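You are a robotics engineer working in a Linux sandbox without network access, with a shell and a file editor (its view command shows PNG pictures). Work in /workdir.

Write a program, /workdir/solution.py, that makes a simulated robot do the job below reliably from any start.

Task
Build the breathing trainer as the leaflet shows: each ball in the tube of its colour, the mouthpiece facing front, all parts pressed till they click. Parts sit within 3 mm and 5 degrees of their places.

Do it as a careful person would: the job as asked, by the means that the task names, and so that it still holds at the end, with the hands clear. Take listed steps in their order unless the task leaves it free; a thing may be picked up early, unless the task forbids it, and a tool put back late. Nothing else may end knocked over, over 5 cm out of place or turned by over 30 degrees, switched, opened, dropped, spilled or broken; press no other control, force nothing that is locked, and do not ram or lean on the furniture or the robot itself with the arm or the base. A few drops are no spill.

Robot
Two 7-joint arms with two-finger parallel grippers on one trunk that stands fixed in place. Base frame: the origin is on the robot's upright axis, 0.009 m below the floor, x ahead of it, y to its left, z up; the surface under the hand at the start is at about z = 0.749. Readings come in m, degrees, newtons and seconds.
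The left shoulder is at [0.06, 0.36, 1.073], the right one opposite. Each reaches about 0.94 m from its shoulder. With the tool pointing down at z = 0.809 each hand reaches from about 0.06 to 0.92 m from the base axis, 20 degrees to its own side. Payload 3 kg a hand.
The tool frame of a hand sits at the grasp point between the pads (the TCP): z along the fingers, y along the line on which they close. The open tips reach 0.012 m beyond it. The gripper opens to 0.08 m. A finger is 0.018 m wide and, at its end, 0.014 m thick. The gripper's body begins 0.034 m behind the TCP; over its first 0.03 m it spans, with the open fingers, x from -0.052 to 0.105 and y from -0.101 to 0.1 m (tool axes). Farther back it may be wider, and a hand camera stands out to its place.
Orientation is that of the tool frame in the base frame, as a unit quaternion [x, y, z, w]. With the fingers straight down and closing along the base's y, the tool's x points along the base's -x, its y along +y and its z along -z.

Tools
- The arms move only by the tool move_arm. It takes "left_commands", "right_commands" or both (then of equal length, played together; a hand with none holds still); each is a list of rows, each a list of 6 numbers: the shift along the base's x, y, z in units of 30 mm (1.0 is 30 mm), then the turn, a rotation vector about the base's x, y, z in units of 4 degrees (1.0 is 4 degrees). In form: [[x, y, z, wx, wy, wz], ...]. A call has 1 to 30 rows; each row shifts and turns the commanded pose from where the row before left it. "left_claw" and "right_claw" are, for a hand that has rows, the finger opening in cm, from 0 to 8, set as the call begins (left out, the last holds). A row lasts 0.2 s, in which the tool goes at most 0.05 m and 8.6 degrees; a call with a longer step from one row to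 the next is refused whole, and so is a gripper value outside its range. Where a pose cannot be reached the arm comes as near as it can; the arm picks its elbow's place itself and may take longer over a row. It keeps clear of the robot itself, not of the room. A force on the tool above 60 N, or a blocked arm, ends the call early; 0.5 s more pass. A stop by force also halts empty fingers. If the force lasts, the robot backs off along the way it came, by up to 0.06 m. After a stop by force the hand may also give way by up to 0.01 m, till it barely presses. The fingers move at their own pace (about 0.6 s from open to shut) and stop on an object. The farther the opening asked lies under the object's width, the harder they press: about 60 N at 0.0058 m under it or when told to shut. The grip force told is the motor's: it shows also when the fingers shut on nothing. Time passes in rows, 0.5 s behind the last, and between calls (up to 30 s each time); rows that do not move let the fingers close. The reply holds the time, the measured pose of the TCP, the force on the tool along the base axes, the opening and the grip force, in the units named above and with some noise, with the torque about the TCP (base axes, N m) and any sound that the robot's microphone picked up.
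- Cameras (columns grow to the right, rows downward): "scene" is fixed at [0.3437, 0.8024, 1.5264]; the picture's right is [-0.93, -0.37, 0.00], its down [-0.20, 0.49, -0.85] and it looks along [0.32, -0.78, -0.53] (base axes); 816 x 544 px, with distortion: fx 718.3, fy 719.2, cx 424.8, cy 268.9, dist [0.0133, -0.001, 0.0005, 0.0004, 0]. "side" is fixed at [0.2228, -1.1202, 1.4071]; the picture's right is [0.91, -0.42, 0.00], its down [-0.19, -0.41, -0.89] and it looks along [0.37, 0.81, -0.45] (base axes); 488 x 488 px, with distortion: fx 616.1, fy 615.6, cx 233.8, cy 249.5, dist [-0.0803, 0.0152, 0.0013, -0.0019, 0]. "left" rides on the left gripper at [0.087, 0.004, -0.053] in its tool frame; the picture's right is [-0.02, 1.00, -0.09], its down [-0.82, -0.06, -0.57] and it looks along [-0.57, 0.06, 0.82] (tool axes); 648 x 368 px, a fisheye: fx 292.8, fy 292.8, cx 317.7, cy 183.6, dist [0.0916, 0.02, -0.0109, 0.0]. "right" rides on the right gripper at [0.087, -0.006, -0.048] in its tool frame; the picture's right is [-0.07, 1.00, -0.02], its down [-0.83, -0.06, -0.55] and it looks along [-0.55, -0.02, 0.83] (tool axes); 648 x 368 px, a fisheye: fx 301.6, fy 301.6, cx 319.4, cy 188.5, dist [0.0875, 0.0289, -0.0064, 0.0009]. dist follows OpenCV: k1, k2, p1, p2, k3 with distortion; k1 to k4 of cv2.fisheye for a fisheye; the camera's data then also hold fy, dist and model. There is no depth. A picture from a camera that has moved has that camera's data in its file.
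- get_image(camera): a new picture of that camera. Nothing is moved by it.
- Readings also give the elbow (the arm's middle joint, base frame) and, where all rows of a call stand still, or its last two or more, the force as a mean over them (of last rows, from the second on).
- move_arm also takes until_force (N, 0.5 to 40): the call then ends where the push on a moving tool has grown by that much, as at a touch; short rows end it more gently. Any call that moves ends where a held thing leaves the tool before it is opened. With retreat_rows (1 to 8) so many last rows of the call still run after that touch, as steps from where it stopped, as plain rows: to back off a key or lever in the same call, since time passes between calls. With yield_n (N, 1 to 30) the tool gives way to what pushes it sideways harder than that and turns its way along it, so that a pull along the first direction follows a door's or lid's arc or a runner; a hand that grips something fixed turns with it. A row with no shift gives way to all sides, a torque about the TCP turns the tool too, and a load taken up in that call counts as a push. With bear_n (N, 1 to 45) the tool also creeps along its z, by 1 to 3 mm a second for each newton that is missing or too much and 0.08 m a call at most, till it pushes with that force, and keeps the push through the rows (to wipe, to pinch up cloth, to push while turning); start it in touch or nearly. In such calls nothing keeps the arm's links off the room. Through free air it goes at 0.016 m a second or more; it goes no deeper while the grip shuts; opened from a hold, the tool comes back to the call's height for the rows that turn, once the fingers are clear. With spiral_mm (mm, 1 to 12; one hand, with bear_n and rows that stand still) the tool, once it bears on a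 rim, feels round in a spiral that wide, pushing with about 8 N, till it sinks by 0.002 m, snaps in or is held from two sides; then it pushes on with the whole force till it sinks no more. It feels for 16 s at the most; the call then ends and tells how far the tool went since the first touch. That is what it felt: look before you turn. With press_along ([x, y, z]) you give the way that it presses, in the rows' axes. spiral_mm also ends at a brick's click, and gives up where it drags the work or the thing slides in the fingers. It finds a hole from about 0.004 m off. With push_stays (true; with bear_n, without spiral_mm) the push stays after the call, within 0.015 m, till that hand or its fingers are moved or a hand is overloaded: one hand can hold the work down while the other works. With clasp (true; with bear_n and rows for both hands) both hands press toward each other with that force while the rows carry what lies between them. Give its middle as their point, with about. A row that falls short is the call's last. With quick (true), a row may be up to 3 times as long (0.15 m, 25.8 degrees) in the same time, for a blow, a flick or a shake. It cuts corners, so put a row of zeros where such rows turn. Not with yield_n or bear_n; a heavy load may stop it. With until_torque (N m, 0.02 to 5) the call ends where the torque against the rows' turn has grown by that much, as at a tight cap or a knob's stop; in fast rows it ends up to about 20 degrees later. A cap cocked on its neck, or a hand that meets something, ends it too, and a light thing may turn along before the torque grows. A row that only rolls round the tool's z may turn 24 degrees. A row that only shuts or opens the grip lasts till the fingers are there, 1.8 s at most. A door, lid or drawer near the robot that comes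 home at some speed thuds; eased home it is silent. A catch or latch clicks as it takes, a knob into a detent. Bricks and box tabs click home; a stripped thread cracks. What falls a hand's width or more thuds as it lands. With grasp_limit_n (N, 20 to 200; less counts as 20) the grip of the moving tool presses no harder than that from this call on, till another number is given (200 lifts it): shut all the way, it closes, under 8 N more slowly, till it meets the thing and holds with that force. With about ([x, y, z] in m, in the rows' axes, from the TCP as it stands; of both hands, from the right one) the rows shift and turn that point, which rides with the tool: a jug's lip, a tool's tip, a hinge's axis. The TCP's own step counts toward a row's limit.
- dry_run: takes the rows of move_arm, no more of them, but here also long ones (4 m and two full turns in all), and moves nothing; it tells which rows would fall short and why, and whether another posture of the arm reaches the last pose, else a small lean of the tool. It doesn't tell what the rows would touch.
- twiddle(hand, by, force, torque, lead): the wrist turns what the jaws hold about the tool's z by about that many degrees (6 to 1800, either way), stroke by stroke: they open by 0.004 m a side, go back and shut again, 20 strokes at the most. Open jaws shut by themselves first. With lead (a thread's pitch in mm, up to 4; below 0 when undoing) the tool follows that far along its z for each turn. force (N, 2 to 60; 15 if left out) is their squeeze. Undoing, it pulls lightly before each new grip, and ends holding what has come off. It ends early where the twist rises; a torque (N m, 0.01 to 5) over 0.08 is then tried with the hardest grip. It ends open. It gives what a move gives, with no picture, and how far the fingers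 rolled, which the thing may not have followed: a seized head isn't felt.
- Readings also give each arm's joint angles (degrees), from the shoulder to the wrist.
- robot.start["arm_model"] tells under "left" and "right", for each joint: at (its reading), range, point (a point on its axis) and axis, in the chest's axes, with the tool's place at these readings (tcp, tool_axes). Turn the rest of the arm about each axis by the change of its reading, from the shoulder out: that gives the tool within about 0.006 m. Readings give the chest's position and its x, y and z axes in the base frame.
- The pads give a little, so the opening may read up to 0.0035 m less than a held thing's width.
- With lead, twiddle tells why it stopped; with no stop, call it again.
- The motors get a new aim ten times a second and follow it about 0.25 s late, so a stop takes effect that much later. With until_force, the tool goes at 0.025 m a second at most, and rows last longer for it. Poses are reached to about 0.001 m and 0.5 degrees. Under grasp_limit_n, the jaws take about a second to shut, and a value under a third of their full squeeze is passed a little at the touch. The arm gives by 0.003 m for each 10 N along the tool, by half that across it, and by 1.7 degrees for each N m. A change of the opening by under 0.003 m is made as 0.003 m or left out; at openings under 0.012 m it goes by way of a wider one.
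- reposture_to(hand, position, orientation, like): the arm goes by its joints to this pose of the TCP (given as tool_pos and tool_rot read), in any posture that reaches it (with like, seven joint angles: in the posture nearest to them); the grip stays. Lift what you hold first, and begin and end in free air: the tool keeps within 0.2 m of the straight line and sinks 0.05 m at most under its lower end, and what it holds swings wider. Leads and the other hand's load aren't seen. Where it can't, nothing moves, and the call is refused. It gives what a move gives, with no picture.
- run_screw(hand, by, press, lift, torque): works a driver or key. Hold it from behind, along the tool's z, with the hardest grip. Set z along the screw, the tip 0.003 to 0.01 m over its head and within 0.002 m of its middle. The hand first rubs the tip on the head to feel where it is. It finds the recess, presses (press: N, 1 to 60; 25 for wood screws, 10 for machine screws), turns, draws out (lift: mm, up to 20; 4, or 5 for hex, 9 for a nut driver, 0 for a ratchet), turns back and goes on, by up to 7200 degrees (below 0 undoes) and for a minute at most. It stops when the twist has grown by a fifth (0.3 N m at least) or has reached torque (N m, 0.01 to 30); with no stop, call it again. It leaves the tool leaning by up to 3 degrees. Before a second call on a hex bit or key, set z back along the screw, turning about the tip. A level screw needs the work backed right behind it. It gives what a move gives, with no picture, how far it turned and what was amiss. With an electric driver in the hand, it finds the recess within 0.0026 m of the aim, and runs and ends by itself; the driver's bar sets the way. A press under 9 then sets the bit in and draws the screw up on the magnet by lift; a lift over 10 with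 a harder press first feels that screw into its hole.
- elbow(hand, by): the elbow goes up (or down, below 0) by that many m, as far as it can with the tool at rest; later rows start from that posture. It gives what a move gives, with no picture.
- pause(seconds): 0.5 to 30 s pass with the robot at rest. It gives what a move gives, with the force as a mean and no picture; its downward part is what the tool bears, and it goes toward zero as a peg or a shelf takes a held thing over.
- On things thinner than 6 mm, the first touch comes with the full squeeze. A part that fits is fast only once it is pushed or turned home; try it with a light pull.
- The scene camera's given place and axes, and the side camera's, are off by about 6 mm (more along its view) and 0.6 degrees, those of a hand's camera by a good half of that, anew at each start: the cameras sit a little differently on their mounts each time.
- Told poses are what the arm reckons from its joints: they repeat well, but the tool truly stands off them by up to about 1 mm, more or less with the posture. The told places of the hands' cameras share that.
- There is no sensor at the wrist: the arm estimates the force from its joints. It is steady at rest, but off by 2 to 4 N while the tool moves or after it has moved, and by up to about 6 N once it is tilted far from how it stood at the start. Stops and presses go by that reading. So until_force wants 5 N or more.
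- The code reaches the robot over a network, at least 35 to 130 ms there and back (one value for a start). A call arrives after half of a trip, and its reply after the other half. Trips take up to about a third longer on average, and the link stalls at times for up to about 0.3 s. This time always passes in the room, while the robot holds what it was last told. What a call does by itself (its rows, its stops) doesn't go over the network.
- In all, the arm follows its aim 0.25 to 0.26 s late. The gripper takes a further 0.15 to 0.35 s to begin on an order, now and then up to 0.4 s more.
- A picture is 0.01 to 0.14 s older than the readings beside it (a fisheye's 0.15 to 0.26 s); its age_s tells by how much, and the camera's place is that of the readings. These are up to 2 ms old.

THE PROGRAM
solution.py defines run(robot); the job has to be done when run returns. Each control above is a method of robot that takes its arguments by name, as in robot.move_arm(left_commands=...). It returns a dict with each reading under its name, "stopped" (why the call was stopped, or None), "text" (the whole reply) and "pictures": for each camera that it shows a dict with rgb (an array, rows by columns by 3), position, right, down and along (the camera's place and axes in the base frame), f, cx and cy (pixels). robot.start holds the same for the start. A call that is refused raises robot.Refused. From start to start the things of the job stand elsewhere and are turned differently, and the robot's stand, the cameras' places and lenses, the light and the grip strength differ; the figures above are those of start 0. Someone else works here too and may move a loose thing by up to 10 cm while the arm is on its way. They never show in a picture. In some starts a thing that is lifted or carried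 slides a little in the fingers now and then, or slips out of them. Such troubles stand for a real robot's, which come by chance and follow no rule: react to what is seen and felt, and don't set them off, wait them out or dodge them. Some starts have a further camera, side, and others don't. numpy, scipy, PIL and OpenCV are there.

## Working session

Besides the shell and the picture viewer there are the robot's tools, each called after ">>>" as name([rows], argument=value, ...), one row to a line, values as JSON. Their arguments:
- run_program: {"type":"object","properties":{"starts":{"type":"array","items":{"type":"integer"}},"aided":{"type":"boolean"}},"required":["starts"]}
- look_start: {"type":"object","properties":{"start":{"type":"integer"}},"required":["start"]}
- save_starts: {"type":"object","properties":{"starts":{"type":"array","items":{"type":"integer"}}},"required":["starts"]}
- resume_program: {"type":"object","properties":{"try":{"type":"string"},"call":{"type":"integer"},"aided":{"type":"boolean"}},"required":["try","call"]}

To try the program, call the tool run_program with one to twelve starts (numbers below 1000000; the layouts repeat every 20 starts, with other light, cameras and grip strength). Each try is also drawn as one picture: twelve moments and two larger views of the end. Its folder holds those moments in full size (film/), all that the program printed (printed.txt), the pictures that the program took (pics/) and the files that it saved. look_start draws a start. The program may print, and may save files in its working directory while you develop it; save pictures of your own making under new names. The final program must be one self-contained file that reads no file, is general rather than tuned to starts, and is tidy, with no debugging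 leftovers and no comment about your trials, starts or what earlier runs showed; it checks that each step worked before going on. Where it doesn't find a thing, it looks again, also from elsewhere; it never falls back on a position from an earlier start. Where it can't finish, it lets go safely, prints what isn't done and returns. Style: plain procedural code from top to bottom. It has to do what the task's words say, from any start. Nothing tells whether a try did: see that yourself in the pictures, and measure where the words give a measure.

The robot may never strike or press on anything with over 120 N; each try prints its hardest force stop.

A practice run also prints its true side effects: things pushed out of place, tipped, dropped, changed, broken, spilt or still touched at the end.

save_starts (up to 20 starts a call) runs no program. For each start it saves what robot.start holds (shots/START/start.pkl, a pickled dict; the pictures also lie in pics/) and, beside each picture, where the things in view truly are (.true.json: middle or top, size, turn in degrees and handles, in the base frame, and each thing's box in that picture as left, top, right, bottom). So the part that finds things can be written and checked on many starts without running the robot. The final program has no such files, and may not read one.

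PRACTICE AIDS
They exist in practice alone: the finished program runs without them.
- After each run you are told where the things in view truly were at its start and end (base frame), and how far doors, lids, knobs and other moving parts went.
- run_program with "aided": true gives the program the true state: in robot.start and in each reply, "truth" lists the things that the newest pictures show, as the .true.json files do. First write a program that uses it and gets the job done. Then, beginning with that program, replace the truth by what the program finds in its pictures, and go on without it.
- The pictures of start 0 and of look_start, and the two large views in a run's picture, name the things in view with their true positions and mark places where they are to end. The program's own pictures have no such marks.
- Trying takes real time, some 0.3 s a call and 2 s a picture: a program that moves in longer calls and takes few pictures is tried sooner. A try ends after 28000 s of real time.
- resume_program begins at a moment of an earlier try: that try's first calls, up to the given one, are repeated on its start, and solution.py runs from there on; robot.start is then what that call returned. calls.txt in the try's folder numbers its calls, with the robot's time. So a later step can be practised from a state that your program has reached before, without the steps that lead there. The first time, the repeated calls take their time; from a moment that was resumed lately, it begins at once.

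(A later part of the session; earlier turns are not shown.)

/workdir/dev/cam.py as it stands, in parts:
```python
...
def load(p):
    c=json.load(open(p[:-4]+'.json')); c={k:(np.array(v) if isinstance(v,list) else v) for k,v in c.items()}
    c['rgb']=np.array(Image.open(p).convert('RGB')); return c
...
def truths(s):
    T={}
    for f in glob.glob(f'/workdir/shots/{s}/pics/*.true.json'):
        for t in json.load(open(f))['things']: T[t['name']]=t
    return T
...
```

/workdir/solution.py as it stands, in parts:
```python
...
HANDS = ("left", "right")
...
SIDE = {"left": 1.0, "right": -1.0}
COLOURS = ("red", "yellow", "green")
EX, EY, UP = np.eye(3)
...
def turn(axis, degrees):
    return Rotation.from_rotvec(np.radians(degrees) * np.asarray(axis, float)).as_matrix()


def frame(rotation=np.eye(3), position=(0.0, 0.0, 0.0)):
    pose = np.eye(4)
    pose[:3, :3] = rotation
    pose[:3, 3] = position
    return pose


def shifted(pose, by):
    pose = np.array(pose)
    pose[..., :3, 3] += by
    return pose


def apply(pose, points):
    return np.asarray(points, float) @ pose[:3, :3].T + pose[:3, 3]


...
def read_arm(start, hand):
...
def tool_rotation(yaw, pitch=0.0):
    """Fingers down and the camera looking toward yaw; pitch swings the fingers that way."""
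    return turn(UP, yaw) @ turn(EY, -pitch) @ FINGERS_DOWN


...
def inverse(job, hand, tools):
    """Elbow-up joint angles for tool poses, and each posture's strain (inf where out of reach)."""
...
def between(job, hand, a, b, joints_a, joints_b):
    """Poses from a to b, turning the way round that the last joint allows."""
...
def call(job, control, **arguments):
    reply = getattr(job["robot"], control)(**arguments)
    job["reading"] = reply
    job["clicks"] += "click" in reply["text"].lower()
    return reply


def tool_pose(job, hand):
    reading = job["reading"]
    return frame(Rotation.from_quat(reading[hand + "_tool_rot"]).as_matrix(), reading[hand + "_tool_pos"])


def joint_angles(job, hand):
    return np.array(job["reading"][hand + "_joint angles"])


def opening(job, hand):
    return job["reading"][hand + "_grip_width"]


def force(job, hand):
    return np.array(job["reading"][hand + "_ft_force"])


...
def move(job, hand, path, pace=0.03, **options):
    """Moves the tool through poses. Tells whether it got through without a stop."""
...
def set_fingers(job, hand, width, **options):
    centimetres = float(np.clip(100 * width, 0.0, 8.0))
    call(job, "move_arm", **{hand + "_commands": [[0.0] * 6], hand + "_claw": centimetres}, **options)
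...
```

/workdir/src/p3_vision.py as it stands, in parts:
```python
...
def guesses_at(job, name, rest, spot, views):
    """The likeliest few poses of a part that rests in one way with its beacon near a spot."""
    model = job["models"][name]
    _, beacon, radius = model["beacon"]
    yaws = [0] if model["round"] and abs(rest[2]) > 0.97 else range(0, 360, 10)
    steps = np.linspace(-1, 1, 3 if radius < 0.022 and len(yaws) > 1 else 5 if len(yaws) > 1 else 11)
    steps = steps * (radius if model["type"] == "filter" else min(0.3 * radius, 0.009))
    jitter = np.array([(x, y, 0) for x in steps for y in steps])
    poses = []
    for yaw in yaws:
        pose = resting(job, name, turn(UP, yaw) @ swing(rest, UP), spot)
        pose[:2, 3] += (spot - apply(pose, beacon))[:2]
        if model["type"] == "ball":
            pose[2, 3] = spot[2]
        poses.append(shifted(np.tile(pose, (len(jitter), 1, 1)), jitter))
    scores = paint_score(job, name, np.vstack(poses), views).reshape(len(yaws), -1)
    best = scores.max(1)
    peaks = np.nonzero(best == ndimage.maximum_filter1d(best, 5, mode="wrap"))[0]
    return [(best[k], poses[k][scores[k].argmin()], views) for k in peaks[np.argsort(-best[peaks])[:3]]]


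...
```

```bash
cd /workdir && cat src/p4_arms.py src/p5_room.py; cat dev/off.py dev/t2.py; cat solution.py
```

```text
# ---------------------------------------------------------------- arm kinematics

def read_arm(start, hand):
    arm = {key: np.array(value, float) for key, value in start["arm_model"][hand].items()}
    chest = frame(np.array(start["chest axes"]).T, start["chest position"])
    arm["point"] = apply(chest, arm["point"])
    arm["axis"] = unit(arm["axis"] @ chest[:3, :3].T)
    arm["tool"] = chest @ frame(arm["tool_axes"].T, arm["tcp"])
    arm["low"], arm["high"] = arm["range"][:, 0] + 4.0, arm["range"][:, 1] - 4.0
    arm["low"][3] = 32.0  # the elbow is stretched here
    return arm


def forward(arm, joints):
    """Tool poses, joint axes and joint points for rows of joint angles."""
    rotation, offset = np.tile(np.eye(3), (len(joints), 1, 1)), np.zeros((len(joints), 3))
    axes, points = [], []
    for axis, point, angle in zip(arm["axis"], arm["point"], np.radians(joints - arm["at"]).T):
        axes.append(rotation @ axis)
        points.append(rotation @ point + offset)
        cross, angle = np.cross(np.eye(3), axis), angle[:, None, None]
        rotation = rotation @ (np.eye(3) + np.sin(angle) * cross + (1 - np.cos(angle)) * (cross @ cross))
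        offset = points[-1] - rotation @ point
    moved = np.tile(np.eye(4), (len(joints), 1, 1))
    moved[:, :3, :3], moved[:, :3, 3] = rotation, offset
    return moved @ arm["tool"], np.stack(axes, 1), np.stack(points, 1)


def lean_and_yaw(tools):
    """Splits tool orientations into a lean (a level rotation vector) and a turn about the vertical."""
    fingers = tools[..., :3, 2]
    lean = unit(np.cross(-UP, fingers)) * angle_between(-UP, fingers)[..., None]
    upright = Rotation.from_rotvec(-lean, degrees=True).as_matrix() @ tools[..., :3, :3]
    return lean, heading(-upright[..., :3, 0])


def tool_rotation(yaw, pitch=0.0):
    """Fingers down and the camera looking toward yaw; pitch swings the fingers that way."""
    return turn(UP, yaw) @ turn(EY, -pitch) @ FINGERS_DOWN


def wrist_heading(arm, tools):
    return heading(tools[..., :3, 3] - 0.21 * tools[..., :3, 2] - arm["point"][0])


def inverse(job, hand, tools):
    """Elbow-up joint angles for tool poses, and each posture's strain (inf where out of reach)."""
    arm, tools = job["arms"][hand], np.reshape(tools, (-1, 4, 4))
    joints, strain = np.tile([0.0, 30, 0, 95, 0, 55, 0], (len(tools), 1)), np.full(len(tools), np.inf)
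    near = np.linalg.norm(tools[:, :3, 3] - 0.21 * tools[:, :3, 2] - arm["point"][0], axis=1) < 0.81
    if not near.any():
        return joints, strain
    goal, q = tools[near], joints[near]
    bearing = wrist_heading(arm, goal)
    q[:, 0] = -SIDE[hand] * bearing
    q[:, 6] = wrap(SIDE[hand] * (lean_and_yaw(goal)[1] - bearing) + 45) - 45
    for k in range(36):
        q = np.clip(q, arm["low"], arm["high"])
        now, axes, points = forward(arm, q)
        twist = Rotation.from_matrix(goal[:, :3, :3] @ now[:, :3, :3].transpose(0, 2, 1)).as_rotvec()
        error = np.hstack([goal[:, :3, 3] - now[:, :3, 3], 0.3 * twist])
        columns = np.concatenate([np.cross(axes, now[:, None, :3, 3] - points), 0.3 * axes], 2)
        pull = (columns @ error[..., None])[..., 0]
        free = ~(((q <= arm["low"]) & (pull < 0)) | ((q >= arm["high"]) & (pull > 0)))
        columns = columns * free[..., None]
        rows = columns.transpose(0, 2, 1)
        relax = -np.radians(q) * [0, 0, 0.3, 0, 0.1, 0, 0] * (k < 20)
        wanted = error[..., None] - rows @ relax[..., None]
        step = relax + (columns @ np.linalg.solve(rows @ columns + 2e-4 * np.eye(6), wanted))[..., 0]
        q = q + np.degrees(step / np.maximum(1, np.abs(step).max(1, keepdims=True) / 0.35))
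    room = np.minimum(q - arm["low"], arm["high"] - q)
    effort = (ramp(room, 25, 0) ** 2).sum(1) + ramp(np.abs(q[:, 4]), 60, 150) + ramp(np.abs(q[:, 2]), 40, 90)
    reached = (np.linalg.norm(error, axis=1) < 0.0008) & (points[:, 3, 2] > arm["point"][0, 2] - 0.09)
    joints[near], strain[near] = q, np.where(reached, effort, np.inf)
    return joints, strain


def between(job, hand, a, b, joints_a, joints_b):
    """Poses from a to b, turning the way round that the last joint allows."""
    (lean_a, yaw_a), (lean_b, yaw_b) = lean_and_yaw(a), lean_and_yaw(b)
    arm = job["arms"][hand]
    expected = wrist_heading(arm, b) - wrist_heading(arm, a) + SIDE[hand] * (joints_b[6] - joints_a[6])
    spin = expected + wrap(yaw_b - yaw_a - expected)
    way = b[:3, 3] - a[:3, 3]
    count = int(max(np.linalg.norm(way) / 0.02, (abs(spin) + np.linalg.norm(lean_b - lean_a)) / 7)) + 1
    return [frame(turn(lean_a + t * (lean_b - lean_a), 1) @ tool_rotation(yaw_a + t * spin), a[:3, 3] + t * way)
            for t in np.arange(1, count + 1) / count]


# ---------------------------------------------------------------- robot calls

def call(job, control, **arguments):
    reply = getattr(job["robot"], control)(**arguments)
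    job["reading"] = reply
    job["clicks"] += "click" in reply["text"].lower()
    return reply


def tool_pose(job, hand):
    reading = job["reading"]
    return frame(Rotation.from_quat(reading[hand + "_tool_rot"]).as_matrix(), reading[hand + "_tool_pos"])


def joint_angles(job, hand):
    return np.array(job["reading"][hand + "_joint angles"])


def opening(job, hand):
    return job["reading"][hand + "_grip_width"]


def force(job, hand):
    return np.array(job["reading"][hand + "_ft_force"])


def rows_along(start, path, pace):
    rows = []
    for goal in path:
        way = goal[:3, 3] - start[:3, 3]
        twist = Rotation.from_matrix(goal[:3, :3] @ start[:3, :3].T).as_rotvec(degrees=True)
        count = int(max(np.linalg.norm(way) / pace, np.linalg.norm(twist) / 8.0)) + 1
        rows += [(np.append(way / 0.03, twist / 4.0) / count).tolist()] * count
        start = goal
    return rows


def move(job, hand, path, pace=0.03, **options):
    """Moves the tool through poses. Tells whether it got through without a stop."""
    rows = rows_along(tool_pose(job, hand), path, pace)
    for first in range(0, len(rows), 30):
        if call(job, "move_arm", **{hand + "_commands": rows[first:first + 30]}, **options)["stopped"]:
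            return False
    return True


def in_reach(job, hand, path):
    """Asks the arm whether it can follow a path from its present posture."""
    path = [path[k] for k in np.unique(np.linspace(0, len(path) - 1, 30).round().astype(int))]
    rows = []
    for a, b in zip([tool_pose(job, hand)] + path, path):
        twist = Rotation.from_matrix(b[:3, :3] @ a[:3, :3].T).as_rotvec(degrees=True)
        rows.append(np.append((b[:3, 3] - a[:3, 3]) / 0.03, twist / 4.0).tolist())
    return "fall short" not in job["robot"].dry_run(**{hand + "_commands": rows})["text"]


def set_fingers(job, hand, width, **options):
    centimetres = float(np.clip(100 * width, 0.0, 8.0))
    call(job, "move_arm", **{hand + "_commands": [[0.0] * 6], hand + "_claw": centimetres}, **options)


# ---------------------------------------------------------------- room for the hand

FINGER_BOXES = 6


def hand_boxes(job, hand, width):
    """Lower and upper corners of boxes that cover the hand, in its tool frame; the fingers come first."""
    inner = 500 * width
    finger = [((-9, inner, -10), (9, inner + 14, 10.5)),
              ((-10, inner + 2, -24), (10, inner + 21, -10)),
              ((-11, inner + 2, -40), (11, inner + 27, -24))]
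    finger += [((x0, -y1, z0), (x1, -y0, z1)) for (x0, y0, z0), (x1, y1, z1) in finger]
    lens = 1000 * job["lenses"][hand][:3, 3]
    body = [((-21, -102, -70), (21, 102, -37)),
            ((-31, -104, -110), (31, 104, -70)),
            ((-52, -20, -76), (-21, 20, -34)),
            (lens - (17, 16, 9), lens + (17, 16, 9)),
            (lens - (9, 16, 17), lens + (9, 16, 17)),
            ((21, -12, -100), (80, 12, -52)),
            ((-55, -55, -200), (55, 55, -110))]
    boxes = np.array(finger + body) / 1000
    return boxes[:, 0], boxes[:, 1]
import pickle,time,sys,glob
for f in sorted(glob.glob('/workdir/src/p*.py')): exec(compile(open(f).read(),f,'exec'))
import cam
def offjob(start,pics):
    job=dict(reading=start,clicks=0,arms={h:read_arm(start,h) for h in HANDS},mounts={h:np.eye(4) for h in HANDS},gains={},poses={},bench=0.74,shapes=SH,lenses={})
    set_scale(job,1.0)
    for h in HANDS: job['lenses'][h]=np.linalg.inv(tool_pose(job,h))@make_view(job,h,pics[h])['told']
    return job
SH=kit_shapes()
TN={'base':'trainer base','top':'trainer top','filter':'breath filter','mouthpiece':'mouthpiece',**{c+' tube':c+' banded tube' for c in COLOURS},**{c+' ball':c+' ball' for c in COLOURS}}
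def draw(job,view,name,pose,n=260,half=None,txt=''):
    C=camera_pose(job,view); c=dict(view,position=C[:3,3],right=C[:3,0],down=C[:3,1],along=C[:3,2]); m=job['models'][name]
    im,pr=cam.zoom(c,apply(pose,m['middle']),half or m['radius']*1.15+.004,n,up=C[:3,1] if view['camera'] in HANDS else UP)
    for q in pr(outline(job,view,name,pose)[1]): cv2.circle(im,tuple(int(v*16) for v in q),10,(255,0,255),-1,cv2.LINE_AA,4)
    cv2.putText(im,txt,(2,12),0,.42,(255,255,0),1); return im
exec(open('/workdir/dev/off.py').read())
for s in map(int,sys.argv[1:]):
    LOG,TR,st=pickle.load(open(glob.glob(f'runs/00[67]_start{s}/log.pkl')[0],'rb'))
    job=offjob(st,pickle.load(open(f'shots/{s}/start.pkl','rb'))['pictures']); V={'survey':[],'cal':[],'fixed':[]}
    for tag,h,p,r in LOG: job['reading']=r; V[tag].append(make_view(job,h,p))
    balance_colours(job,V['survey']+V['fixed']); print(s,[round(v['noise'],1) for v in V['survey'][::9]])
    for n in SH:
        t=time.time(); pose,q=search(job,n,V['survey']+(V['cal'] if n!='base' else []))
        if pose is None: print(n,'none'); continue
        job['poses'][n]=pose
        if n=='base':
            q1=calibrate(job,V['survey'],(8,6,4,3)); q2=calibrate(job,V['survey']+V['cal'],(10,7,4,3,2,2)); print('cal',round(q1,2),round(q2,2),round(job['scale'],4),TR[TN[n]]['size'][0]/.14,round(job['bench'],4),[(m[:3,3]*1000).round(1) for m in job['mounts'].values()])
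        T=TR[TN[n]]; pose=job['poses'][n]
        print(' ',n.ljust(12),round(q,2),((middle_of(job,n)-T['centre'])*1000).round(1),round(heading(pose[:3,0])),T['yaw'],round(angle_between(pose[:3,2],UP)),T['tilt'],round(time.time()-t,1))
"""Builds the breathing trainer: tubes, balls, top, filter and mouthpiece, in the leaflet's order.

Parts are found by colour and measured by fitting their outlines in the hand cameras' pictures.
Lengths are in metres, angles in degrees, poses are 4 x 4 matrices in the base frame.
"""
import cv2
import numpy as np
from scipy import ndimage
from scipy.spatial import ConvexHull, cKDTree
from scipy.spatial.transform import Rotation

HANDS = ("left", "right")
OTHER = {"left": "right", "right": "left"}
SIDE = {"left": 1.0, "right": -1.0}
COLOURS = ("red", "yellow", "green")
EX, EY, UP = np.eye(3)
FINGERS_DOWN = np.diag([-1.0, 1.0, -1.0])


# ---------------------------------------------------------------- geometry

def unit(v):
    v = np.asarray(v, float)
    return v / (np.linalg.norm(v, axis=-1, keepdims=True) + 1e-12)


def turn(axis, degrees):
    return Rotation.from_rotvec(np.radians(degrees) * np.asarray(axis, float)).as_matrix()


def frame(rotation=np.eye(3), position=(0.0, 0.0, 0.0)):
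    pose = np.eye(4)
    pose[:3, :3] = rotation
    pose[:3, 3] = position
    return pose


def shifted(pose, by):
    pose = np.array(pose)
    pose[..., :3, 3] += by
    return pose


def apply(pose, points):
    return np.asarray(points, float) @ pose[:3, :3].T + pose[:3, 3]


def unapply(pose, points):
    return (np.asarray(points, float) - pose[:3, 3]) @ pose[:3, :3]


def angle_between(a, b):
    return np.degrees(np.arccos(np.clip(np.sum(unit(a) * unit(b), axis=-1), -1, 1)))


def heading(v):
    return np.degrees(np.arctan2(v[..., 1], v[..., 0]))


def wrap(degrees):
    return (degrees + 180.0) % 360.0 - 180.0


def swing(a, b):
    """The least rotation that takes direction a to direction b."""
    axis = np.cross(a, b)
    if np.linalg.norm(axis) < 1e-9:
        axis = np.cross(a, [0.6, 0.8, 0.0])
    return turn(unit(axis), angle_between(a, b))


def ramp(x, low, high):
    return np.clip((x - low) / (high - low), 0.0, 1.0)


# ---------------------------------------------------------------- arm kinematics

def read_arm(start, hand):
    arm = {key: np.array(value, float) for key, value in start["arm_model"][hand].items()}
    chest = frame(np.array(start["chest axes"]).T, start["chest position"])
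    arm["point"] = apply(chest, arm["point"])
    arm["axis"] = unit(arm["axis"] @ chest[:3, :3].T)
    arm["tool"] = chest @ frame(arm["tool_axes"].T, arm["tcp"])
    arm["low"], arm["high"] = arm["range"][:, 0] + 4.0, arm["range"][:, 1] - 4.0
    arm["low"][3] = 32.0  # the elbow is stretched here
    return arm


def forward(arm, joints):
    """Tool poses, joint axes and joint points for rows of joint angles."""
    rotation, offset = np.tile(np.eye(3), (len(joints), 1, 1)), np.zeros((len(joints), 3))
    axes, points = [], []
    for axis, point, angle in zip(arm["axis"], arm["point"], np.radians(joints - arm["at"]).T):
        axes.append(rotation @ axis)
        points.append(rotation @ point + offset)
        cross, angle = np.cross(np.eye(3), axis), angle[:, None, None]
        rotation = rotation @ (np.eye(3) + np.sin(angle) * cross + (1 - np.cos(angle)) * (cross @ cross))
        offset = points[-1] - rotation @ point
    moved = np.tile(np.eye(4), (len(joints), 1, 1))
    moved[:, :3, :3], moved[:, :3, 3] = rotation, offset
    return moved @ arm["tool"], np.stack(axes, 1), np.stack(points, 1)


def lean_and_yaw(tools):
    """Splits tool orientations into a lean (a level rotation vector) and a turn about the vertical."""
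    fingers = tools[..., :3, 2]
    lean = unit(np.cross(-UP, fingers)) * angle_between(-UP, fingers)[..., None]
    upright = Rotation.from_rotvec(-lean, degrees=True).as_matrix() @ tools[..., :3, :3]
    return lean, heading(-upright[..., :3, 0])


def tool_rotation(yaw, pitch=0.0):
    """Fingers down and the camera looking toward yaw; pitch swings the fingers that way."""
    return turn(UP, yaw) @ turn(EY, -pitch) @ FINGERS_DOWN


def wrist_heading(arm, tools):
    return heading(tools[..., :3, 3] - 0.21 * tools[..., :3, 2] - arm["point"][0])


def inverse(job, hand, tools):
    """Elbow-up joint angles for tool poses, and each posture's strain (inf where out of reach)."""
    arm, tools = job["arms"][hand], np.reshape(tools, (-1, 4, 4))
    joints, strain = np.tile([0.0, 30, 0, 95, 0, 55, 0], (len(tools), 1)), np.full(len(tools), np.inf)
    near = np.linalg.norm(tools[:, :3, 3] - 0.21 * tools[:, :3, 2] - arm["point"][0], axis=1) < 0.81
    if not near.any():
        return joints, strain
    goal, q = tools[near], joints[near]
    bearing = wrist_heading(arm, goal)
    q[:, 0] = -SIDE[hand] * bearing
    q[:, 6] = wrap(SIDE[hand] * (lean_and_yaw(goal)[1] - bearing) + 45) - 45
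    for k in range(36):
        q = np.clip(q, arm["low"], arm["high"])
        now, axes, points = forward(arm, q)
        twist = Rotation.from_matrix(goal[:, :3, :3] @ now[:, :3, :3].transpose(0, 2, 1)).as_rotvec()
        error = np.hstack([goal[:, :3, 3] - now[:, :3, 3], 0.3 * twist])
        columns = np.concatenate([np.cross(axes, now[:, None, :3, 3] - points), 0.3 * axes], 2)
        pull = (columns @ error[..., None])[..., 0]
        free = ~(((q <= arm["low"]) & (pull < 0)) | ((q >= arm["high"]) & (pull > 0)))
        columns = columns * free[..., None]
        rows = columns.transpose(0, 2, 1)
        relax = -np.radians(q) * [0, 0, 0.3, 0, 0.1, 0, 0] * (k < 20)
        wanted = error[..., None] - rows @ relax[..., None]
        step = relax + (columns @ np.linalg.solve(rows @ columns + 2e-4 * np.eye(6), wanted))[..., 0]
        q = q + np.degrees(step / np.maximum(1, np.abs(step).max(1, keepdims=True) / 0.35))
    room = np.minimum(q - arm["low"], arm["high"] - q)
    effort = (ramp(room, 25, 0) ** 2).sum(1) + ramp(np.abs(q[:, 4]), 60, 150) + ramp(np.abs(q[:, 2]), 40, 90)
    reached = (np.linalg.norm(error, axis=1) < 0.0008) & (points[:, 3, 2] > arm["point"][0, 2] - 0.09)
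    joints[near], strain[near] = q, np.where(reached, effort, np.inf)
    return joints, strain


def between(job, hand, a, b, joints_a, joints_b):
    """Poses from a to b, turning the way round that the last joint allows."""
    (lean_a, yaw_a), (lean_b, yaw_b) = lean_and_yaw(a), lean_and_yaw(b)
    arm = job["arms"][hand]
    expected = wrist_heading(arm, b) - wrist_heading(arm, a) + SIDE[hand] * (joints_b[6] - joints_a[6])
    spin = expected + wrap(yaw_b - yaw_a - expected)
    way = b[:3, 3] - a[:3, 3]
    count = int(max(np.linalg.norm(way) / 0.02, (abs(spin) + np.linalg.norm(lean_b - lean_a)) / 7)) + 1
    return [frame(turn(lean_a + t * (lean_b - lean_a), 1) @ tool_rotation(yaw_a + t * spin), a[:3, 3] + t * way)
            for t in np.arange(1, count + 1) / count]


# ---------------------------------------------------------------- robot calls

def call(job, control, **arguments):
    reply = getattr(job["robot"], control)(**arguments)
    job["reading"] = reply
    job["clicks"] += "click" in reply["text"].lower()
    return reply


def tool_pose(job, hand):
    reading = job["reading"]
    return frame(Rotation.from_quat(reading[hand + "_tool_rot"]).as_matrix(), reading[hand + "_tool_pos"])


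def joint_angles(job, hand):
    return np.array(job["reading"][hand + "_joint angles"])


def opening(job, hand):
    return job["reading"][hand + "_grip_width"]


def force(job, hand):
    return np.array(job["reading"][hand + "_ft_force"])


def rows_along(start, path, pace):
    rows = []
    for goal in path:
        way = goal[:3, 3] - start[:3, 3]
        twist = Rotation.from_matrix(goal[:3, :3] @ start[:3, :3].T).as_rotvec(degrees=True)
        count = int(max(np.linalg.norm(way) / pace, np.linalg.norm(twist) / 8.0)) + 1
        rows += [(np.append(way / 0.03, twist / 4.0) / count).tolist()] * count
        start = goal
    return rows


def move(job, hand, path, pace=0.03, **options):
    """Moves the tool through poses. Tells whether it got through without a stop."""
    rows = rows_along(tool_pose(job, hand), path, pace)
    for first in range(0, len(rows), 30):
        if call(job, "move_arm", **{hand + "_commands": rows[first:first + 30]}, **options)["stopped"]:
            return False
    return True


def in_reach(job, hand, path):
    """Asks the arm whether it can follow a path from its present posture."""
    path = [path[k] for k in np.unique(np.linspace(0, len(path) - 1, 30).round().astype(int))]
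    rows = []
    for a, b in zip([tool_pose(job, hand)] + path, path):
        twist = Rotation.from_matrix(b[:3, :3] @ a[:3, :3].T).as_rotvec(degrees=True)
        rows.append(np.append((b[:3, 3] - a[:3, 3]) / 0.03, twist / 4.0).tolist())
    return "fall short" not in job["robot"].dry_run(**{hand + "_commands": rows})["text"]


def set_fingers(job, hand, width, **options):
    centimetres = float(np.clip(100 * width, 0.0, 8.0))
    call(job, "move_arm", **{hand + "_commands": [[0.0] * 6], hand + "_claw": centimetres}, **options)
import pickle,time
def run(robot):
    job=dict(robot=robot,reading=robot.start,clicks=0,arms={h:read_arm(robot.start,h) for h in HANDS}); LOG=[]; TR={}
    def go(h,T):
        q,s=inverse(job,h,T); path=between(job,h,tool_pose(job,h),T,joint_angles(job,h),q[0])
        ok=in_reach(job,h,path); move(job,h,path); e=np.linalg.norm(tool_pose(job,h)[:3,3]-T[:3,3])
        if e>0.003 or not ok: print(h,T[:3,3].round(2),ok,s.round(2),round(e,4),q[0].round(),joint_angles(job,h))
    def snap(h,tag):
        call(job,'pause',seconds=0.8); r=robot.get_image(camera=h)
        for t in r['truth']: TR[t['name']+str(t['centre'] if 'post' in t['name'] else '')]=t
        LOG.append((tag,h,r['pictures'][h],{k:v for k,v in job['reading'].items() if k!='truth'}))
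    park=lambda h:frame(tool_rotation(0),[0.40,0.45*SIDE[h],1.02])
    for h in HANDS: go(h,park(h))
    for c in robot.start['pictures']:
        if c not in HANDS: snap(c,'fixed')
    B=np.array([t for t in robot.start['truth']+list(TR.values()) if t['name']=='trainer base'][0]['centre'])-[0,0,.03]
    for h in HANDS:
        for x,y,z,yaw,pitch in [(.58,.44,1.02,0,-10),(.58,.32,1.02,0,-10),(.58,.2,1.02,0,-10),(.58,.08,1.02,0,-10),(.58,-.04,1.02,0,-10),(.69,.02,1.0,0,-5),(.71,.14,1.0,0,-8),(.72,.26,1.0,0,-10),(.72,.38,1.0,0,-10)]:
            go(h,frame(tool_rotation(yaw,pitch),[x,y*SIDE[h],z])); snap(h,'survey')
        for yaw in np.array([50,0,-50,-100,-150])*SIDE[h]:
            C=[];cost=[]
            for pitch in(-20,-10,0,10,20,30):
              for a in(-30,0,30):
                for b in (22,32,42):
                  for z in(.95,1.0):
                    R=tool_rotation(yaw,pitch); d=R@turn(EY,-b)@turn(EX,a)@UP; cam=R@[.087,0,-.05]
                    if d[2]>-.5: continue
                    L=(B[2]-z-cam[2])/d[2]; C.append(frame(R,B-d*L-cam)); cost.append(L*10+abs(a)/100+abs(b-32)/100)
            c=np.array(cost)+2*inverse(job,h,np.array(C))[1]
            if np.isfinite(c.min()): go(h,C[c.argmin()]); snap(h,'cal')
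        go(h,park(h))
    pickle.dump((LOG,TR,{k:v for k,v in robot.start.items() if k!='pictures'}),open('log.pkl','wb'))
```

```bash
cd /workdir && sed -i 's/poses\[k\]\[scores\[k\].argmin()\]/poses[k][scores[k].argmax()]/' src/p3_vision.py && cat dev/cam.py dev/lib0.py dev/mont.py && time python3 dev/t2.py 0 1 3
```

```text
import numpy as np, cv2, json, pickle
from PIL import Image
def load(p):
    c=json.load(open(p[:-4]+'.json')); c={k:(np.array(v) if isinstance(v,list) else v) for k,v in c.items()}
    c['rgb']=np.array(Image.open(p).convert('RGB')); return c
def axes(c): return np.array([c['right'],c['down'],c['along']])
def project(c,P):
    Q=(np.asarray(P,float)-c['position'])@axes(c).T
    k=c['dist']
    if c['model']=='fisheye':
        r=np.hypot(Q[...,0],Q[...,1])+1e-12; t=np.arctan2(r,Q[...,2]); t2=t*t
        s=t*(1+t2*(k[0]+t2*(k[1]+t2*(k[2]+t2*k[3]))))/r
        x,y=Q[...,0]*s,Q[...,1]*s
    else:
        x0,y0=Q[...,0]/Q[...,2],Q[...,1]/Q[...,2]; r2=x0*x0+y0*y0; s=1+r2*(k[0]+r2*(k[1]+r2*k[4]))
        x=x0*s+2*k[2]*x0*y0+k[3]*(r2+2*x0*x0); y=y0*s+k[2]*(r2+2*y0*y0)+2*k[3]*x0*y0
    return np.stack([c['f']*x+c['cx'],c['fy']*y+c['cy']],-1)
def zoom(c,p,half,n=400,up=(0,0,1)):
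    """virtual pinhole looking at p, half-width `half` m at p; returns image and projector"""
    p=np.array(p,float); z=p-c['position']; d=np.linalg.norm(z); z/=d
    x=np.cross(z,up); x/=np.linalg.norm(x); y=np.cross(z,x)
    g=(np.arange(n)-(n-1)/2)/(n/2)*half
    P=p+g[None,:,None]*x+g[:,None,None]*y
    uv=project(c,P).astype(np.float32)
    im=cv2.remap(c['rgb'],uv[...,0],uv[...,1],cv2.INTER_CUBIC)
    def pr(Q):
        Q=np.asarray(Q)-c['position']; return np.stack([Q@x,Q@y],-1)/(Q@z)[...,None]*d/half*n/2+(n-1)/2
    return im,pr
def grid(ims,cols,out):
    H=max(i.shape[0] for i in ims);W=max(i.shape[1] for i in ims)
    M=np.zeros((H*((len(ims)+cols-1)//cols),W*cols,3),np.uint8)
    for k,i in enumerate(ims): M[k//cols*H:k//cols*H+i.shape[0],k%cols*W:k%cols*W+i.shape[1]]=i
    Image.fromarray(M).save(out)
import glob
def truths(s):
    T={}
    for f in glob.glob(f'/workdir/shots/{s}/pics/*.true.json'):
        for t in json.load(open(f))['things']: T[t['name']]=t
    return T
def ortho(c,z,res=0.0025,x0=0.4,x1=1.15,y0=-0.7,y1=0.55):
    X,Y=np.meshgrid(np.arange(x1,x0,-res),np.arange(y1,y0,-res),indexing='ij')
    uv=project(c,np.stack([X,Y,X*0+z],-1)).astype(np.float32)
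    return cv2.remap(c['rgb'],uv[...,0],uv[...,1],cv2.INTER_LINEAR)
import numpy as np, cv2, pickle, time
from scipy.spatial.transform import Rotation as Rot
S={}
def note(r):
    S['r']=r; return r
def pose(h):
    r=S['r']; T=np.eye(4); T[:3,:3]=Rot.from_quat(r[h+'_tool_rot']).as_matrix(); T[:3,3]=r[h+'_tool_pos']; return T
def mk(R,p):
    T=np.eye(4); T[:3,:3]=R; T[:3,3]=p; return T
def rz(a): return Rot.from_euler('z',a,degrees=True).as_matrix()
def ry(a): return Rot.from_euler('y',a,degrees=True).as_matrix()
def rx(a): return Rot.from_euler('x',a,degrees=True).as_matrix()
DOWN=np.diag([-1.,1,-1])
def ori(yaw,pitch=0): return rz(yaw)@ry(-pitch)@DOWN
def go(robot,h,T,claw=None,step=0.04,ang=7,**kw):
    A=pose(h); d=T[:3,3]-A[:3,3]; w=Rot.from_matrix(T[:3,:3]@A[:3,:3].T).as_rotvec(degrees=True)
    n=max(1,int(np.ceil(max(np.linalg.norm(d)/step,np.linalg.norm(w)/ang))))
    rows=[list(d/n/0.03)+list(w/n/4)]*n
    while rows:
        a={h+'_commands':rows[:30]}; rows=rows[30:]
        if claw is not None: a[h+'_claw']=claw
        r=note(robot.move_arm(**a,**kw))
        if r['stopped']: print('stopped',r['stopped']); break
    return r
def grip(robot,h,c,**kw):
    return note(robot.move_arm(**{h+'_commands':[[0]*6],h+'_claw':c},**kw))
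LOG=[]
def snap(robot,c,tag=''):
    r=robot.get_image(camera=c); LOG.append((tag,c,r)); return r
def view(robot,h,p,dist,yaw,pitch,tag=''):
    R=ori(yaw,pitch); cam=np.array([0.087,0,-0.05]); al=np.array([-0.42,0,0.907])
    T=mk(R,np.array(p)-R@(cam+al*dist))
    go(robot,h,T); e=pose(h)[:3,3]-T[:3,3]
    if abs(e).max()>0.003: print(tag,yaw,pitch,e)
    note(robot.pause(seconds=1.0)); return snap(robot,h,tag)
def truth(r,n):
    for t in r['truth'] if isinstance(r['truth'],list) else r['truth']['things']:
        if t['name']==n: return t
import sys
from PIL import Image, ImageDraw
def mont(files,out,cols=2,w=None):
    ims=[Image.open(f).convert('RGB') for f in files]
    if w: ims=[i.resize((w,int(i.height*w/i.width)),Image.LANCZOS) for i in ims]
    W=max(i.width for i in ims);H=max(i.height for i in ims)
    M=Image.new('RGB',(W*cols,H*((len(ims)+cols-1)//cols)))
    for k,i in enumerate(ims):
        ImageDraw.Draw(i).text((3,3),files[k][-34:],fill=(255,255,0))
        M.paste(i,(k%cols*W,k//cols*H))
    M.save(out)
if __name__=='__main__':
    mont(sys.argv[4:],sys.argv[1],int(sys.argv[2]),int(sys.argv[3]) or None)
0 [np.float32(1.1), np.float32(0.8)]
cal 0.64 0.78 1.0463 1.0499999999999998 0.7492 [array([-4.1, -1.5,  1.8]), array([ 2.7, -1.9,  0. ])]
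  base         0.32 [-0.5  0.3 -0.6] -15 -15.0 0 0 3.7
  top          0.54 [-0.1 -0.5 -0.5] -80 -80.0 180 0 2.8
  red tube     0.51 [-0.6 -0.3  0.4] 0 -111.0 0 0 1.9
  yellow tube  0.63 [0.4 0.  0.5] -87 91.0 90 90 2.0
  green tube   0.66 [-1.1 -0.1  0.6] 156 -23.0 90 90 2.0
  mouthpiece   0.67 [ 0.3 -0.  -0.4] -98 -98.0 141 142 2.7
  filter       0.49 [ -24.9 -384.8   -2.9] 64 93.0 151 0 1.6
  red ball     0.93 [0.4 0.1 0.6] 0 162.0 0 0 0.6
  yellow ball  0.72 [ 0.5 -0.2  0.1] 0 35.0 0 0 0.7
  green ball   0.87 [ 0.6 -0.8  0.3] 0 -7.0 0 0 0.8
1 [np.float32(1.0), np.float32(0.8)]
cal 0.8 0.83 1.057 1.057142857142857 0.7476 [array([ 0.6,  0.2, -1.3]), array([-2.5, -1.3,  0.9])]
  base         0.36 [-0.5 -0.6 -0.6] 8 8.0 0 0 3.4
  top          0.8 [ 0.3 -0.4 -0.4] 102 102.0 0 0 2.6
  red tube     0.54 [ 0.1 -0.1 -0.3] 0 -64.0 0 0 2.3
  yellow tube  0.39 [ 4.2  5.3 -0.1] 34 -142.0 90 90 2.2
  green tube   0.55 [-0.2  0.1  0.3] 0 -50.0 0 0 2.3
  mouthpiece   0.67 [-0.2  0.1  0.4] 5 8.0 134 133 2.1
  filter       0.35 [-4.285e+02 -2.790e+01 -1.000e-01] 0 166.0 0 0 1.8
  red ball     0.92 [-0.6  0.3 -0.3] 0 155.0 0 0 0.7
  yellow ball  0.83 [-0.5 -0.6 -0.9] 0 -90.0 0 0 0.7
  green ball   0.83 [-0.2  0.2 -0.7] 0 127.0 0 0 0.7
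3 [np.float32(1.4), np.float32(1.0)]
cal 0.6 0.73 1.0209 1.0285714285714285 0.741 [array([ 2.7, -0.8,  0.8]), array([ 2.4,  1.6, -1.6])]
  base         0.47 [-0.3 -0.3  0.7] -10 -10.0 0 0 3.6
  top          0.7 [ 0.1 -0.1 -0.1] 116 117.0 0 0 2.6
  red tube     0.69 [-0.2 -0.2  0.5] 178 -4.0 90 90 1.8
  yellow tube  0.52 [-0.5 -0.3  0.4] 0 -108.0 0 0 1.9
  green tube   0.69 [ 0.  -0.7  0.3] -115 62.0 90 90 1.8
  mouthpiece   0.65 [ 0.2 -0.5  0.3] -48 -47.0 0 0 2.2
  filter       0.35 [ -45.4 -226.7   -2.8] 33 18.0 65 0 2.2
  red ball     0.9 [-0.1  0.1  0.6] 0 142.0 0 0 1.0
  yellow ball  0.84 [0.2 0.5 1.1] 0 41.0 0 0 0.7
  green ball   0.91 [-0.8 -0.1  0.9] 0 -140.0 0 0 0.7
real	1m1.369s
user	0m58.748s
sys	0m0.580s
```

View /workdir/start0/pics/000_scene.png

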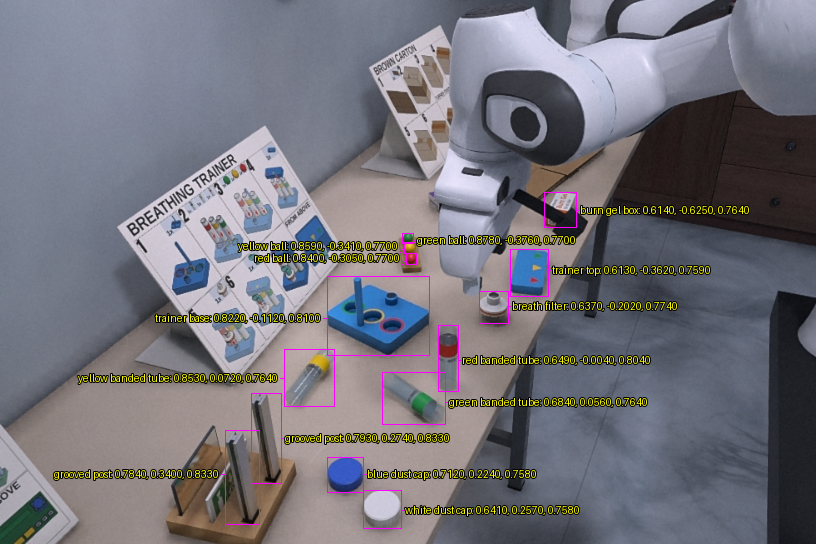

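```bash
cd /workdir && cat > dev/lay2.py <<'E'
import sys; sys.path.insert(0,'/workdir/dev')
import cam
for s in map(int,sys.argv[1:]):
    T=cam.truths(s); print(s)
    for n,t in T.items():
        if any(k in n for k in('trainer','tube','ball','mouth','filter')) : print('  ',n.ljust(20),t['centre'],t['yaw'],t['tilt'])
E
python3 dev/lay2.py 11 4 12 15 17; python3 - <<'E'
import json,glob
f=glob.glob('/workdir/shots/11/pics/*scene.true.json')[0]
d=json.load(open(f)); print(d.keys()); 
for t in d['things'][:4]: print(t)
E
```

```text
11
   trainer base         [0.763, -0.127, 0.798] -42.0 0
   red ball             [0.755, -0.393, 0.76] -126.0 0
   yellow ball          [0.618, -0.296, 0.751] 95.0 61
   green ball           [0.757, -0.348, 0.76] -116.0 0
   red banded tube      [0.852, 0.195, 0.793] -90.0 0
   yellow banded tube   [0.817, 0.081, 0.755] -19.0 90
   green banded tube    [0.634, 0.046, 0.755] 111.0 90
   trainer top          [0.606, -0.147, 0.749] 138.0 0
   breath filter        [0.586, -0.294, 0.764] 147.0 0
   mouthpiece           [0.655, -0.25, 0.766] -146.0 0
   ball holder          [0.757, -0.348, 0.746] -92.0 0
4
   trainer base         [0.768, -0.063, 0.811] -2.0 0
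   red ball             [0.777, -0.279, 0.77] 6.0 0
   yellow ball          [0.763, -0.321, 0.77] -135.0 0
   green ball           [0.749, -0.364, 0.77] -42.0 0
   red banded tube      [0.622, -0.007, 0.806] -77.0 0
   yellow banded tube   [0.806, 0.081, 0.765] -98.0 90
   green banded tube    [0.846, 0.184, 0.806] -129.0 0
   trainer top          [0.644, 0.127, 0.759] 62.0 0
   breath filter        [0.572, -0.231, 0.775] 164.0 0
   mouthpiece           [0.582, -0.289, 0.777] -66.0 0
   ball holder          [0.763, -0.321, 0.755] -108.0 0
12
   trainer base         [0.854, 0.12, 0.795] 8.0 0
   red ball             [0.783, -0.326, 0.764] 22.0 0
   yellow ball          [0.818, -0.226, 0.761] -102.0 0
   green ball           [0.808, -0.272, 0.761] -102.0 0
   red banded tube      [0.721, 0.149, 0.755] 71.0 90
   yellow banded tube   [0.821, -0.106, 0.79] -65.0 0
   green banded tube    [0.695, -0.144, 0.755] -155.0 90
   trainer top          [0.603, 0.132, 0.75] 50.0 0
   breath filter        [0.692, -0.238, 0.764] 38.0 0
   mouthpiece           [0.631, -0.339, 0.765] -71.0 0
   ball holder          [0.808, -0.272, 0.748] -102.0 0
15
   trainer base         [0.831, -0.033, 0.795] 99.0 0
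   red ball             [0.78, -0.195, 0.757] 110.0 0
   yellow ball          [0.747, -0.144, 0.76] 46.0 0
   green ball           [0.801, -0.236, 0.757] 137.0 0
   red banded tube      [0.811, 0.15, 0.751] 74.0 90
   yellow banded tube   [0.602, 0.1, 0.751] 80.0 90
   green banded tube    [0.737, 0.124, 0.79] -118.0 0
   trainer top          [0.7, 0.231, 0.745] 99.0 0
   breath filter        [0.651, -0.149, 0.761] -166.0 0
   mouthpiece           [0.648, -0.291, 0.763] -50.0 0
17
   trainer base         [0.713, -0.136, 0.792] -112.0 0
   red ball             [0.764, -0.377, 0.753] 13.0 0
   yellow ball          [0.694, -0.314, 0.753] -132.0 0
   green ball           [0.703, -0.339, 0.756] -9.0 0
   red banded tube      [0.805, 0.026, 0.787] -136.0 0
   yellow banded tube   [0.764, 0.1, 0.787] -108.0 0
   green banded tube    [0.709, 0.016, 0.748] -37.0 90
   trainer top          [0.509, -0.386, 0.742] -80.0 0
   breath filter        [0.617, -0.4, 0.758] -173.0 0
   mouthpiece           [0.57, 0.038, 0.759] -121.0 0
   ball holder          [0.729, -0.346, 0.739] -42.0 0
dict_keys(['time_s', 'things'])
{'name': 'trainer base', 'centre': [0.763, -0.127, 0.798], 'size': [0.14, 0.112, 0.115], 'yaw': -42.0, 'tilt': 0, 'foot_top_z': [0.74, 0.855], 'box': [386, 248, 497, 361]}
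{'name': 'red ball', 'centre': [0.755, -0.393, 0.76], 'size': [0.021, 0.021, 0.021], 'yaw': -126.0, 'tilt': 0, 'foot_top_z': [0.749, 0.77], 'box': [459, 454, 477, 473]}
{'name': 'yellow ball', 'centre': [0.618, -0.296, 0.751], 'size': [0.021, 0.021, 0.021], 'yaw': 95.0, 'tilt': 61, 'foot_top_z': [0.736, 0.766], 'box': [343, 404, 360, 420]}
{'name': 'green ball', 'centre': [0.757, -0.348, 0.76], 'size': [0.021, 0.021, 0.021], 'yaw': -116.0, 'tilt': 0, 'foot_top_z': [0.749, 0.77], 'box': [454, 423, 471, 441]}
```

```bash
cd /workdir && cat > dev/build.sh <<'E'
#!/bin/bash
# usage: build.sh [extra files]  -> solution.py
cd /workdir; cat src/p*.py "$@" > solution.py; python3 -c "import ast;ast.parse(open('/workdir/solution.py').read())"; wc -l solution.py
E
chmod +x dev/build.sh; tail -n 33 solution.py > dev/collect.py
cat > dev/x1.py <<'E'
import pickle,time,re
TN={'base':'trainer base','top':'trainer top','filter':'breath filter','mouthpiece':'mouthpiece',**{c+' tube':c+' banded tube' for c in COLOURS},**{c+' ball':c+' ball' for c in COLOURS}}
def run(robot):
    job=dict(robot=robot,reading=robot.start,clicks=0,arms={h:read_arm(robot.start,h) for h in HANDS}); TR={}
    def note(r):
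        for t in r.get('truth',[]): TR[t['name']]=t
    note(robot.start)
    def go(h,T,**kw):
        q,s=inverse(job,h,T); path=between(job,h,tool_pose(job,h),T,joint_angles(job,h),q[0])
        ok=move(job,h,path,**kw); e=np.linalg.norm(tool_pose(job,h)[:3,3]-T[:3,3])
        if e>0.003 or not ok: print('GO',h,T[:3,3].round(3),ok,s.round(2),round(e,4),job['reading']['stopped'])
    def over(h,T,z=0.98):
        A=tool_pose(job,h); go(h,shifted(A,[0,0,max(0,z-A[2,3])])); go(h,shifted(T,[0,0,max(0,z-T[2,3])]))
    def snap(c):
        call(job,'pause',seconds=0.8); note(robot.get_image(camera=c))
    def tr(n): return np.array(TR[TN[n]]['centre']),TR[TN[n]]['yaw']
    def say(tag,h):
        r=job['reading']; txt=[l for l in r['text'].split('\n') if not re.match(r'(left|right)_|chest|time',l)]
        print(tag,(tool_pose(job,h)[:3,3]*1000).round(1),force(job,h).round(1),round(opening(job,h)*1000,1),r[h+'_grasp_force'],r['stopped'],txt,[k for k in r if not re.match(r'(left|right)_|chest|time|text|stopped|pictures|truth',k)])
    def show(n): t=TR[TN[n]]; print('   TRUTH',n,t['centre'],t['yaw'],t['tilt'],t['foot_top_z'])
    park=lambda h:frame(tool_rotation(0),[0.40,0.45*SIDE[h],1.02])
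    for h in HANDS: go(h,park(h))
    snap('scene')
    k=TR['trainer base']['size'][0]/140; Z=TR['trainer base']['foot_top_z'][0]; print(k,Z)
    c,y=tr('base'); B=frame(turn(UP,y),[c[0],c[1],Z]); h='right'
    G=B@frame(tool_rotation(90),np.array([0,POST_Y,95])*k); set_fingers(job,h,.04); over(h,G); go(h,G); set_fingers(job,h,0); say('post',h)
    B2=frame(turn(UP,-90),[0.63,-0.09,Z]); G2=B2@np.linalg.inv(B)@G; over(h,G2,.87); go(h,G2); set_fingers(job,h,.04); over(h,G2); snap(h); over(h,park(h))
    show('base'); c,y=tr('base'); B=frame(turn(UP,y),[c[0],c[1],Z])
    def push(h,n,steps):
        for f in steps:
            move(job,h,[shifted(tool_pose(job,h),[0,0,-.03])],pace=.002,until_force=f); say(f'{n} push {f}',h)
            call(job,'pause',seconds=0.5); say('   rest',h)
    h='left'
    for n,x,yaw,pitch in(('yellow tube',0,0,0),('red tube',-43,-30,15)):
        c,y=tr(n); R=tool_rotation(yaw,pitch)@turn(UP,0 if x==0 else 50); G=frame(R,[c[0],c[1],Z+91*k]); set_fingers(job,h,.05); over(h,G); go(h,G); set_fingers(job,h,0); say(n,h)
        P=frame(R,apply(B,np.array([x,ROW_Y,91+30])*k)); over(h,P); go(h,P); snap(h); show(n); print('deck z tool',1000*(Z+(91+24)*k))
        push(h,n,[6,10,15]); snap(h); show(n); set_fingers(job,h,.04); over(h,P); snap(h); show(n); show('base')
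    n='green tube'; c,y=tr(n); snap('scene')
    over(h,frame(tool_rotation(0),[c[0]-.03,c[1],.9]),.9); snap(h)
    over(h,park(h)); h='right'
    for n,x in(('yellow ball',0),('red ball',-43)):
        c,y=tr(n); R=tool_rotation(-70); G=frame(R,c+[0,0,.003]); set_fingers(job,h,.035); over(h,G); go(h,G); set_fingers(job,h,0); say(n,h)
        P=frame(R,apply(B,np.array([x,ROW_Y,135])*k)); over(h,P); go(h,P); snap(h); show(n); set_fingers(job,h,.03); say('drop',h); snap(h); say('after',h); show(n); over(h,P); snap(h); show(n)
    n='top'; c,y=tr(n); T=frame(turn(UP,y),[c[0],c[1],Z]); g=frame(tool_rotation(0),np.array([0,0,13])*k); G=T@g
    set_fingers(job,h,.08); over(h,G); go(h,G); set_fingers(job,h,0); say(n,h)
    P=B@frame(position=np.array([0,24.2,122])*k)@g; over(h,P); go(h,P); snap(h); show(n); print('post top z tool',1000*(Z+(13+115)*k))
    push(h,n,[6,10,15,15]); snap(h); show(n); set_fingers(job,h,.08); over(h,P); snap(h); show(n)
    n='filter'; c,y=tr(n); R=tool_rotation(0,30); G=frame(R,[c[0],c[1],Z+26*k]); set_fingers(job,h,.07); over(h,G); go(h,G); set_fingers(job,h,0); say(n,h)
    over(h,G); snap(h)
E
dev/build.sh dev/x1.py
```

```text
853 solution.py
```

>>> run_program(starts=[17], aided=true)

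```text
start 17: the program ran to its end; ended at 235 s after 141 calls; force stops 0; side effects: bt filter is still touched; picture: runs/007_start17/film.png
truly, at the start (base frame, m): trainer base middle [0.713, -0.136, 0.792], turned -112.0 degrees; red ball middle [0.764, -0.377, 0.753], turned 13.0 degrees; yellow ball middle [0.694, -0.314, 0.753], turned -132.0 degrees; green ball middle [0.703, -0.339, 0.756], turned -9.0 degrees; red banded tube middle [0.805, 0.026, 0.787], turned -136.0 degrees; yellow banded tube middle [0.764, 0.1, 0.787], turned -108.0 degrees; green banded tube middle [0.709, 0.016, 0.748], turned -37.0 degrees; trainer top middle [0.509, -0.386, 0.742], turned -80.0 degrees; breath filter middle [0.617, -0.4, 0.758], turned -173.0 degrees; mouthpiece middle [0.57, 0.038, 0.759], turned -121.0 degrees; white dust cap middle [0.589, 0.261, 0.742], turned -64.0 degrees; ball holder middle [0.729, -0.346, 0.739], turned -42.0 degrees; burn gel box middle [0.534, -0.629, 0.748], turned -130.0 degrees; cold pack box middle [0.645, -0.615, 0.75], turned -100.0 degrees; blue dust cap middle [0.663, 0.247, 0.742], turned -46.0 degrees; foil blanket box middle [0.756, -0.624, 0.748], turned -137.0 degrees
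truly, at the end (base frame, m): trainer base middle [0.63, -0.091, 0.792], turned -90.0 degrees; red ball middle [0.641, -0.047, 0.754], turned -51.0 degrees; yellow ball middle [0.644, -0.091, 0.754], turned -129.0 degrees; green ball middle [0.703, -0.339, 0.756], turned -8.0 degrees; red banded tube middle [0.576, -0.037, 0.772], turned -57.0 degrees; yellow banded tube middle [0.645, -0.09, 0.799], turned -108.0 degrees; green banded tube middle [0.709, 0.016, 0.748], turned -37.0 degrees; trainer top middle [0.654, -0.091, 0.854], turned -91.0 degrees; breath filter middle [0.618, -0.4, 0.978], turned -173.0 degrees; mouthpiece middle [0.57, 0.038, 0.759], turned -121.0 degrees; ball holder middle [0.73, -0.345, 0.739], turned -40.0 degrees; cold pack box middle [0.645, -0.615, 0.75], turned -100.0 degrees; burn gel box middle [0.534, -0.629, 0.748], turned -130.0 degrees; foil blanket box middle [0.756, -0.624, 0.748], turned -137.0 degrees; white eye cup middle [0.658, 0.423, 0.755], turned -138.0 degrees; white dust cap middle [0.589, 0.261, 0.742], turned -64.0 degrees
d): the force on the tool changed by as much as was asked; the commanded pose now lies on the row's line, as far along as the tool got ["right joints allow a turn about the tool's z of: [30.0, -360.0]", "stopped in row 9 (right hand): the force on the tool changed by as much as was asked; the commanded pose now lies on the row's line, as far along as the tool got"] ["right joints allow a turn about the tool's z of"]
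   rest [654.9 -90.5 857.5] [-0.7  0.5  2. ] 58.8 65.7 None [] []
top push 10 [655.  -89.4 857.6] [-0.7  0.2  2.3] 58.8 65.6 stopped in row 5 (right hand): the force on the tool changed by as much as was asked; the commanded pose now lies on the row's line, as far along as the tool got ["right joints allow a turn about the tool's z of: [30.0, -360.0]", "stopped in row 5 (right hand): the force on the tool changed by as much as was asked; the commanded pose now lies on the row's line, as far along as the tool got"] ["right joints allow a turn about the tool's z of"]
   rest [654.  -89.9 857.5] [-0.2  0.2  1.9] 58.8 66.2 None [] []
top push 15 [654.6 -89.8 857.6] [-0.4  0.4  2.3] 58.8 65.7 stopped in row 6 (right hand): the force on the tool changed by as much as was asked; the commanded pose now lies on the row's line, as far along as the tool got ["right joints allow a turn about the tool's z of: [30.0, -360.0]", "stopped in row 6 (right hand): the force on the tool changed by as much as was asked; the commanded pose now lies on the row's line, as far along as the tool got"] ["right joints allow a turn about the tool's z of"]
   rest [654.6 -89.8 857.6] [-0.6  0.6  2.2] 58.8 66.0 None [] []
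top push 15 [655.1 -89.5 857.6] [-0.2 -0.3  2.9] 58.8 65.6 stopped in row 6 (right hand): the force on the tool changed by as much as was asked; the commanded pose now lies on the row's line, as far along as the tool got ["right joints allow a turn about the tool's z of: [30.0, -360.0]", "stopped in row 6 (right hand): the force on the tool changed by as much as was asked; the commanded pose now lies on the row's line, as far along as the tool got"] ["right joints allow a turn about the tool's z of"]
   rest [654.2 -90.  857.6] [0.3 0.2 2.1] 58.8 66.0 None [] []
   TRUTH top [0.654, -0.091, 0.854] -91.0 0 [0.844, 0.863]
   TRUTH top [0.654, -0.091, 0.854] -91.0 0 [0.845, 0.863]
filter [ 617.5 -399.2  760. ] [-0.7  0.   1.3] 48.3 65.9 None ["right joints allow a turn about the tool's z of: [180.0, -260.0]"] ["right joints allow a turn about the tool's z of"]
```

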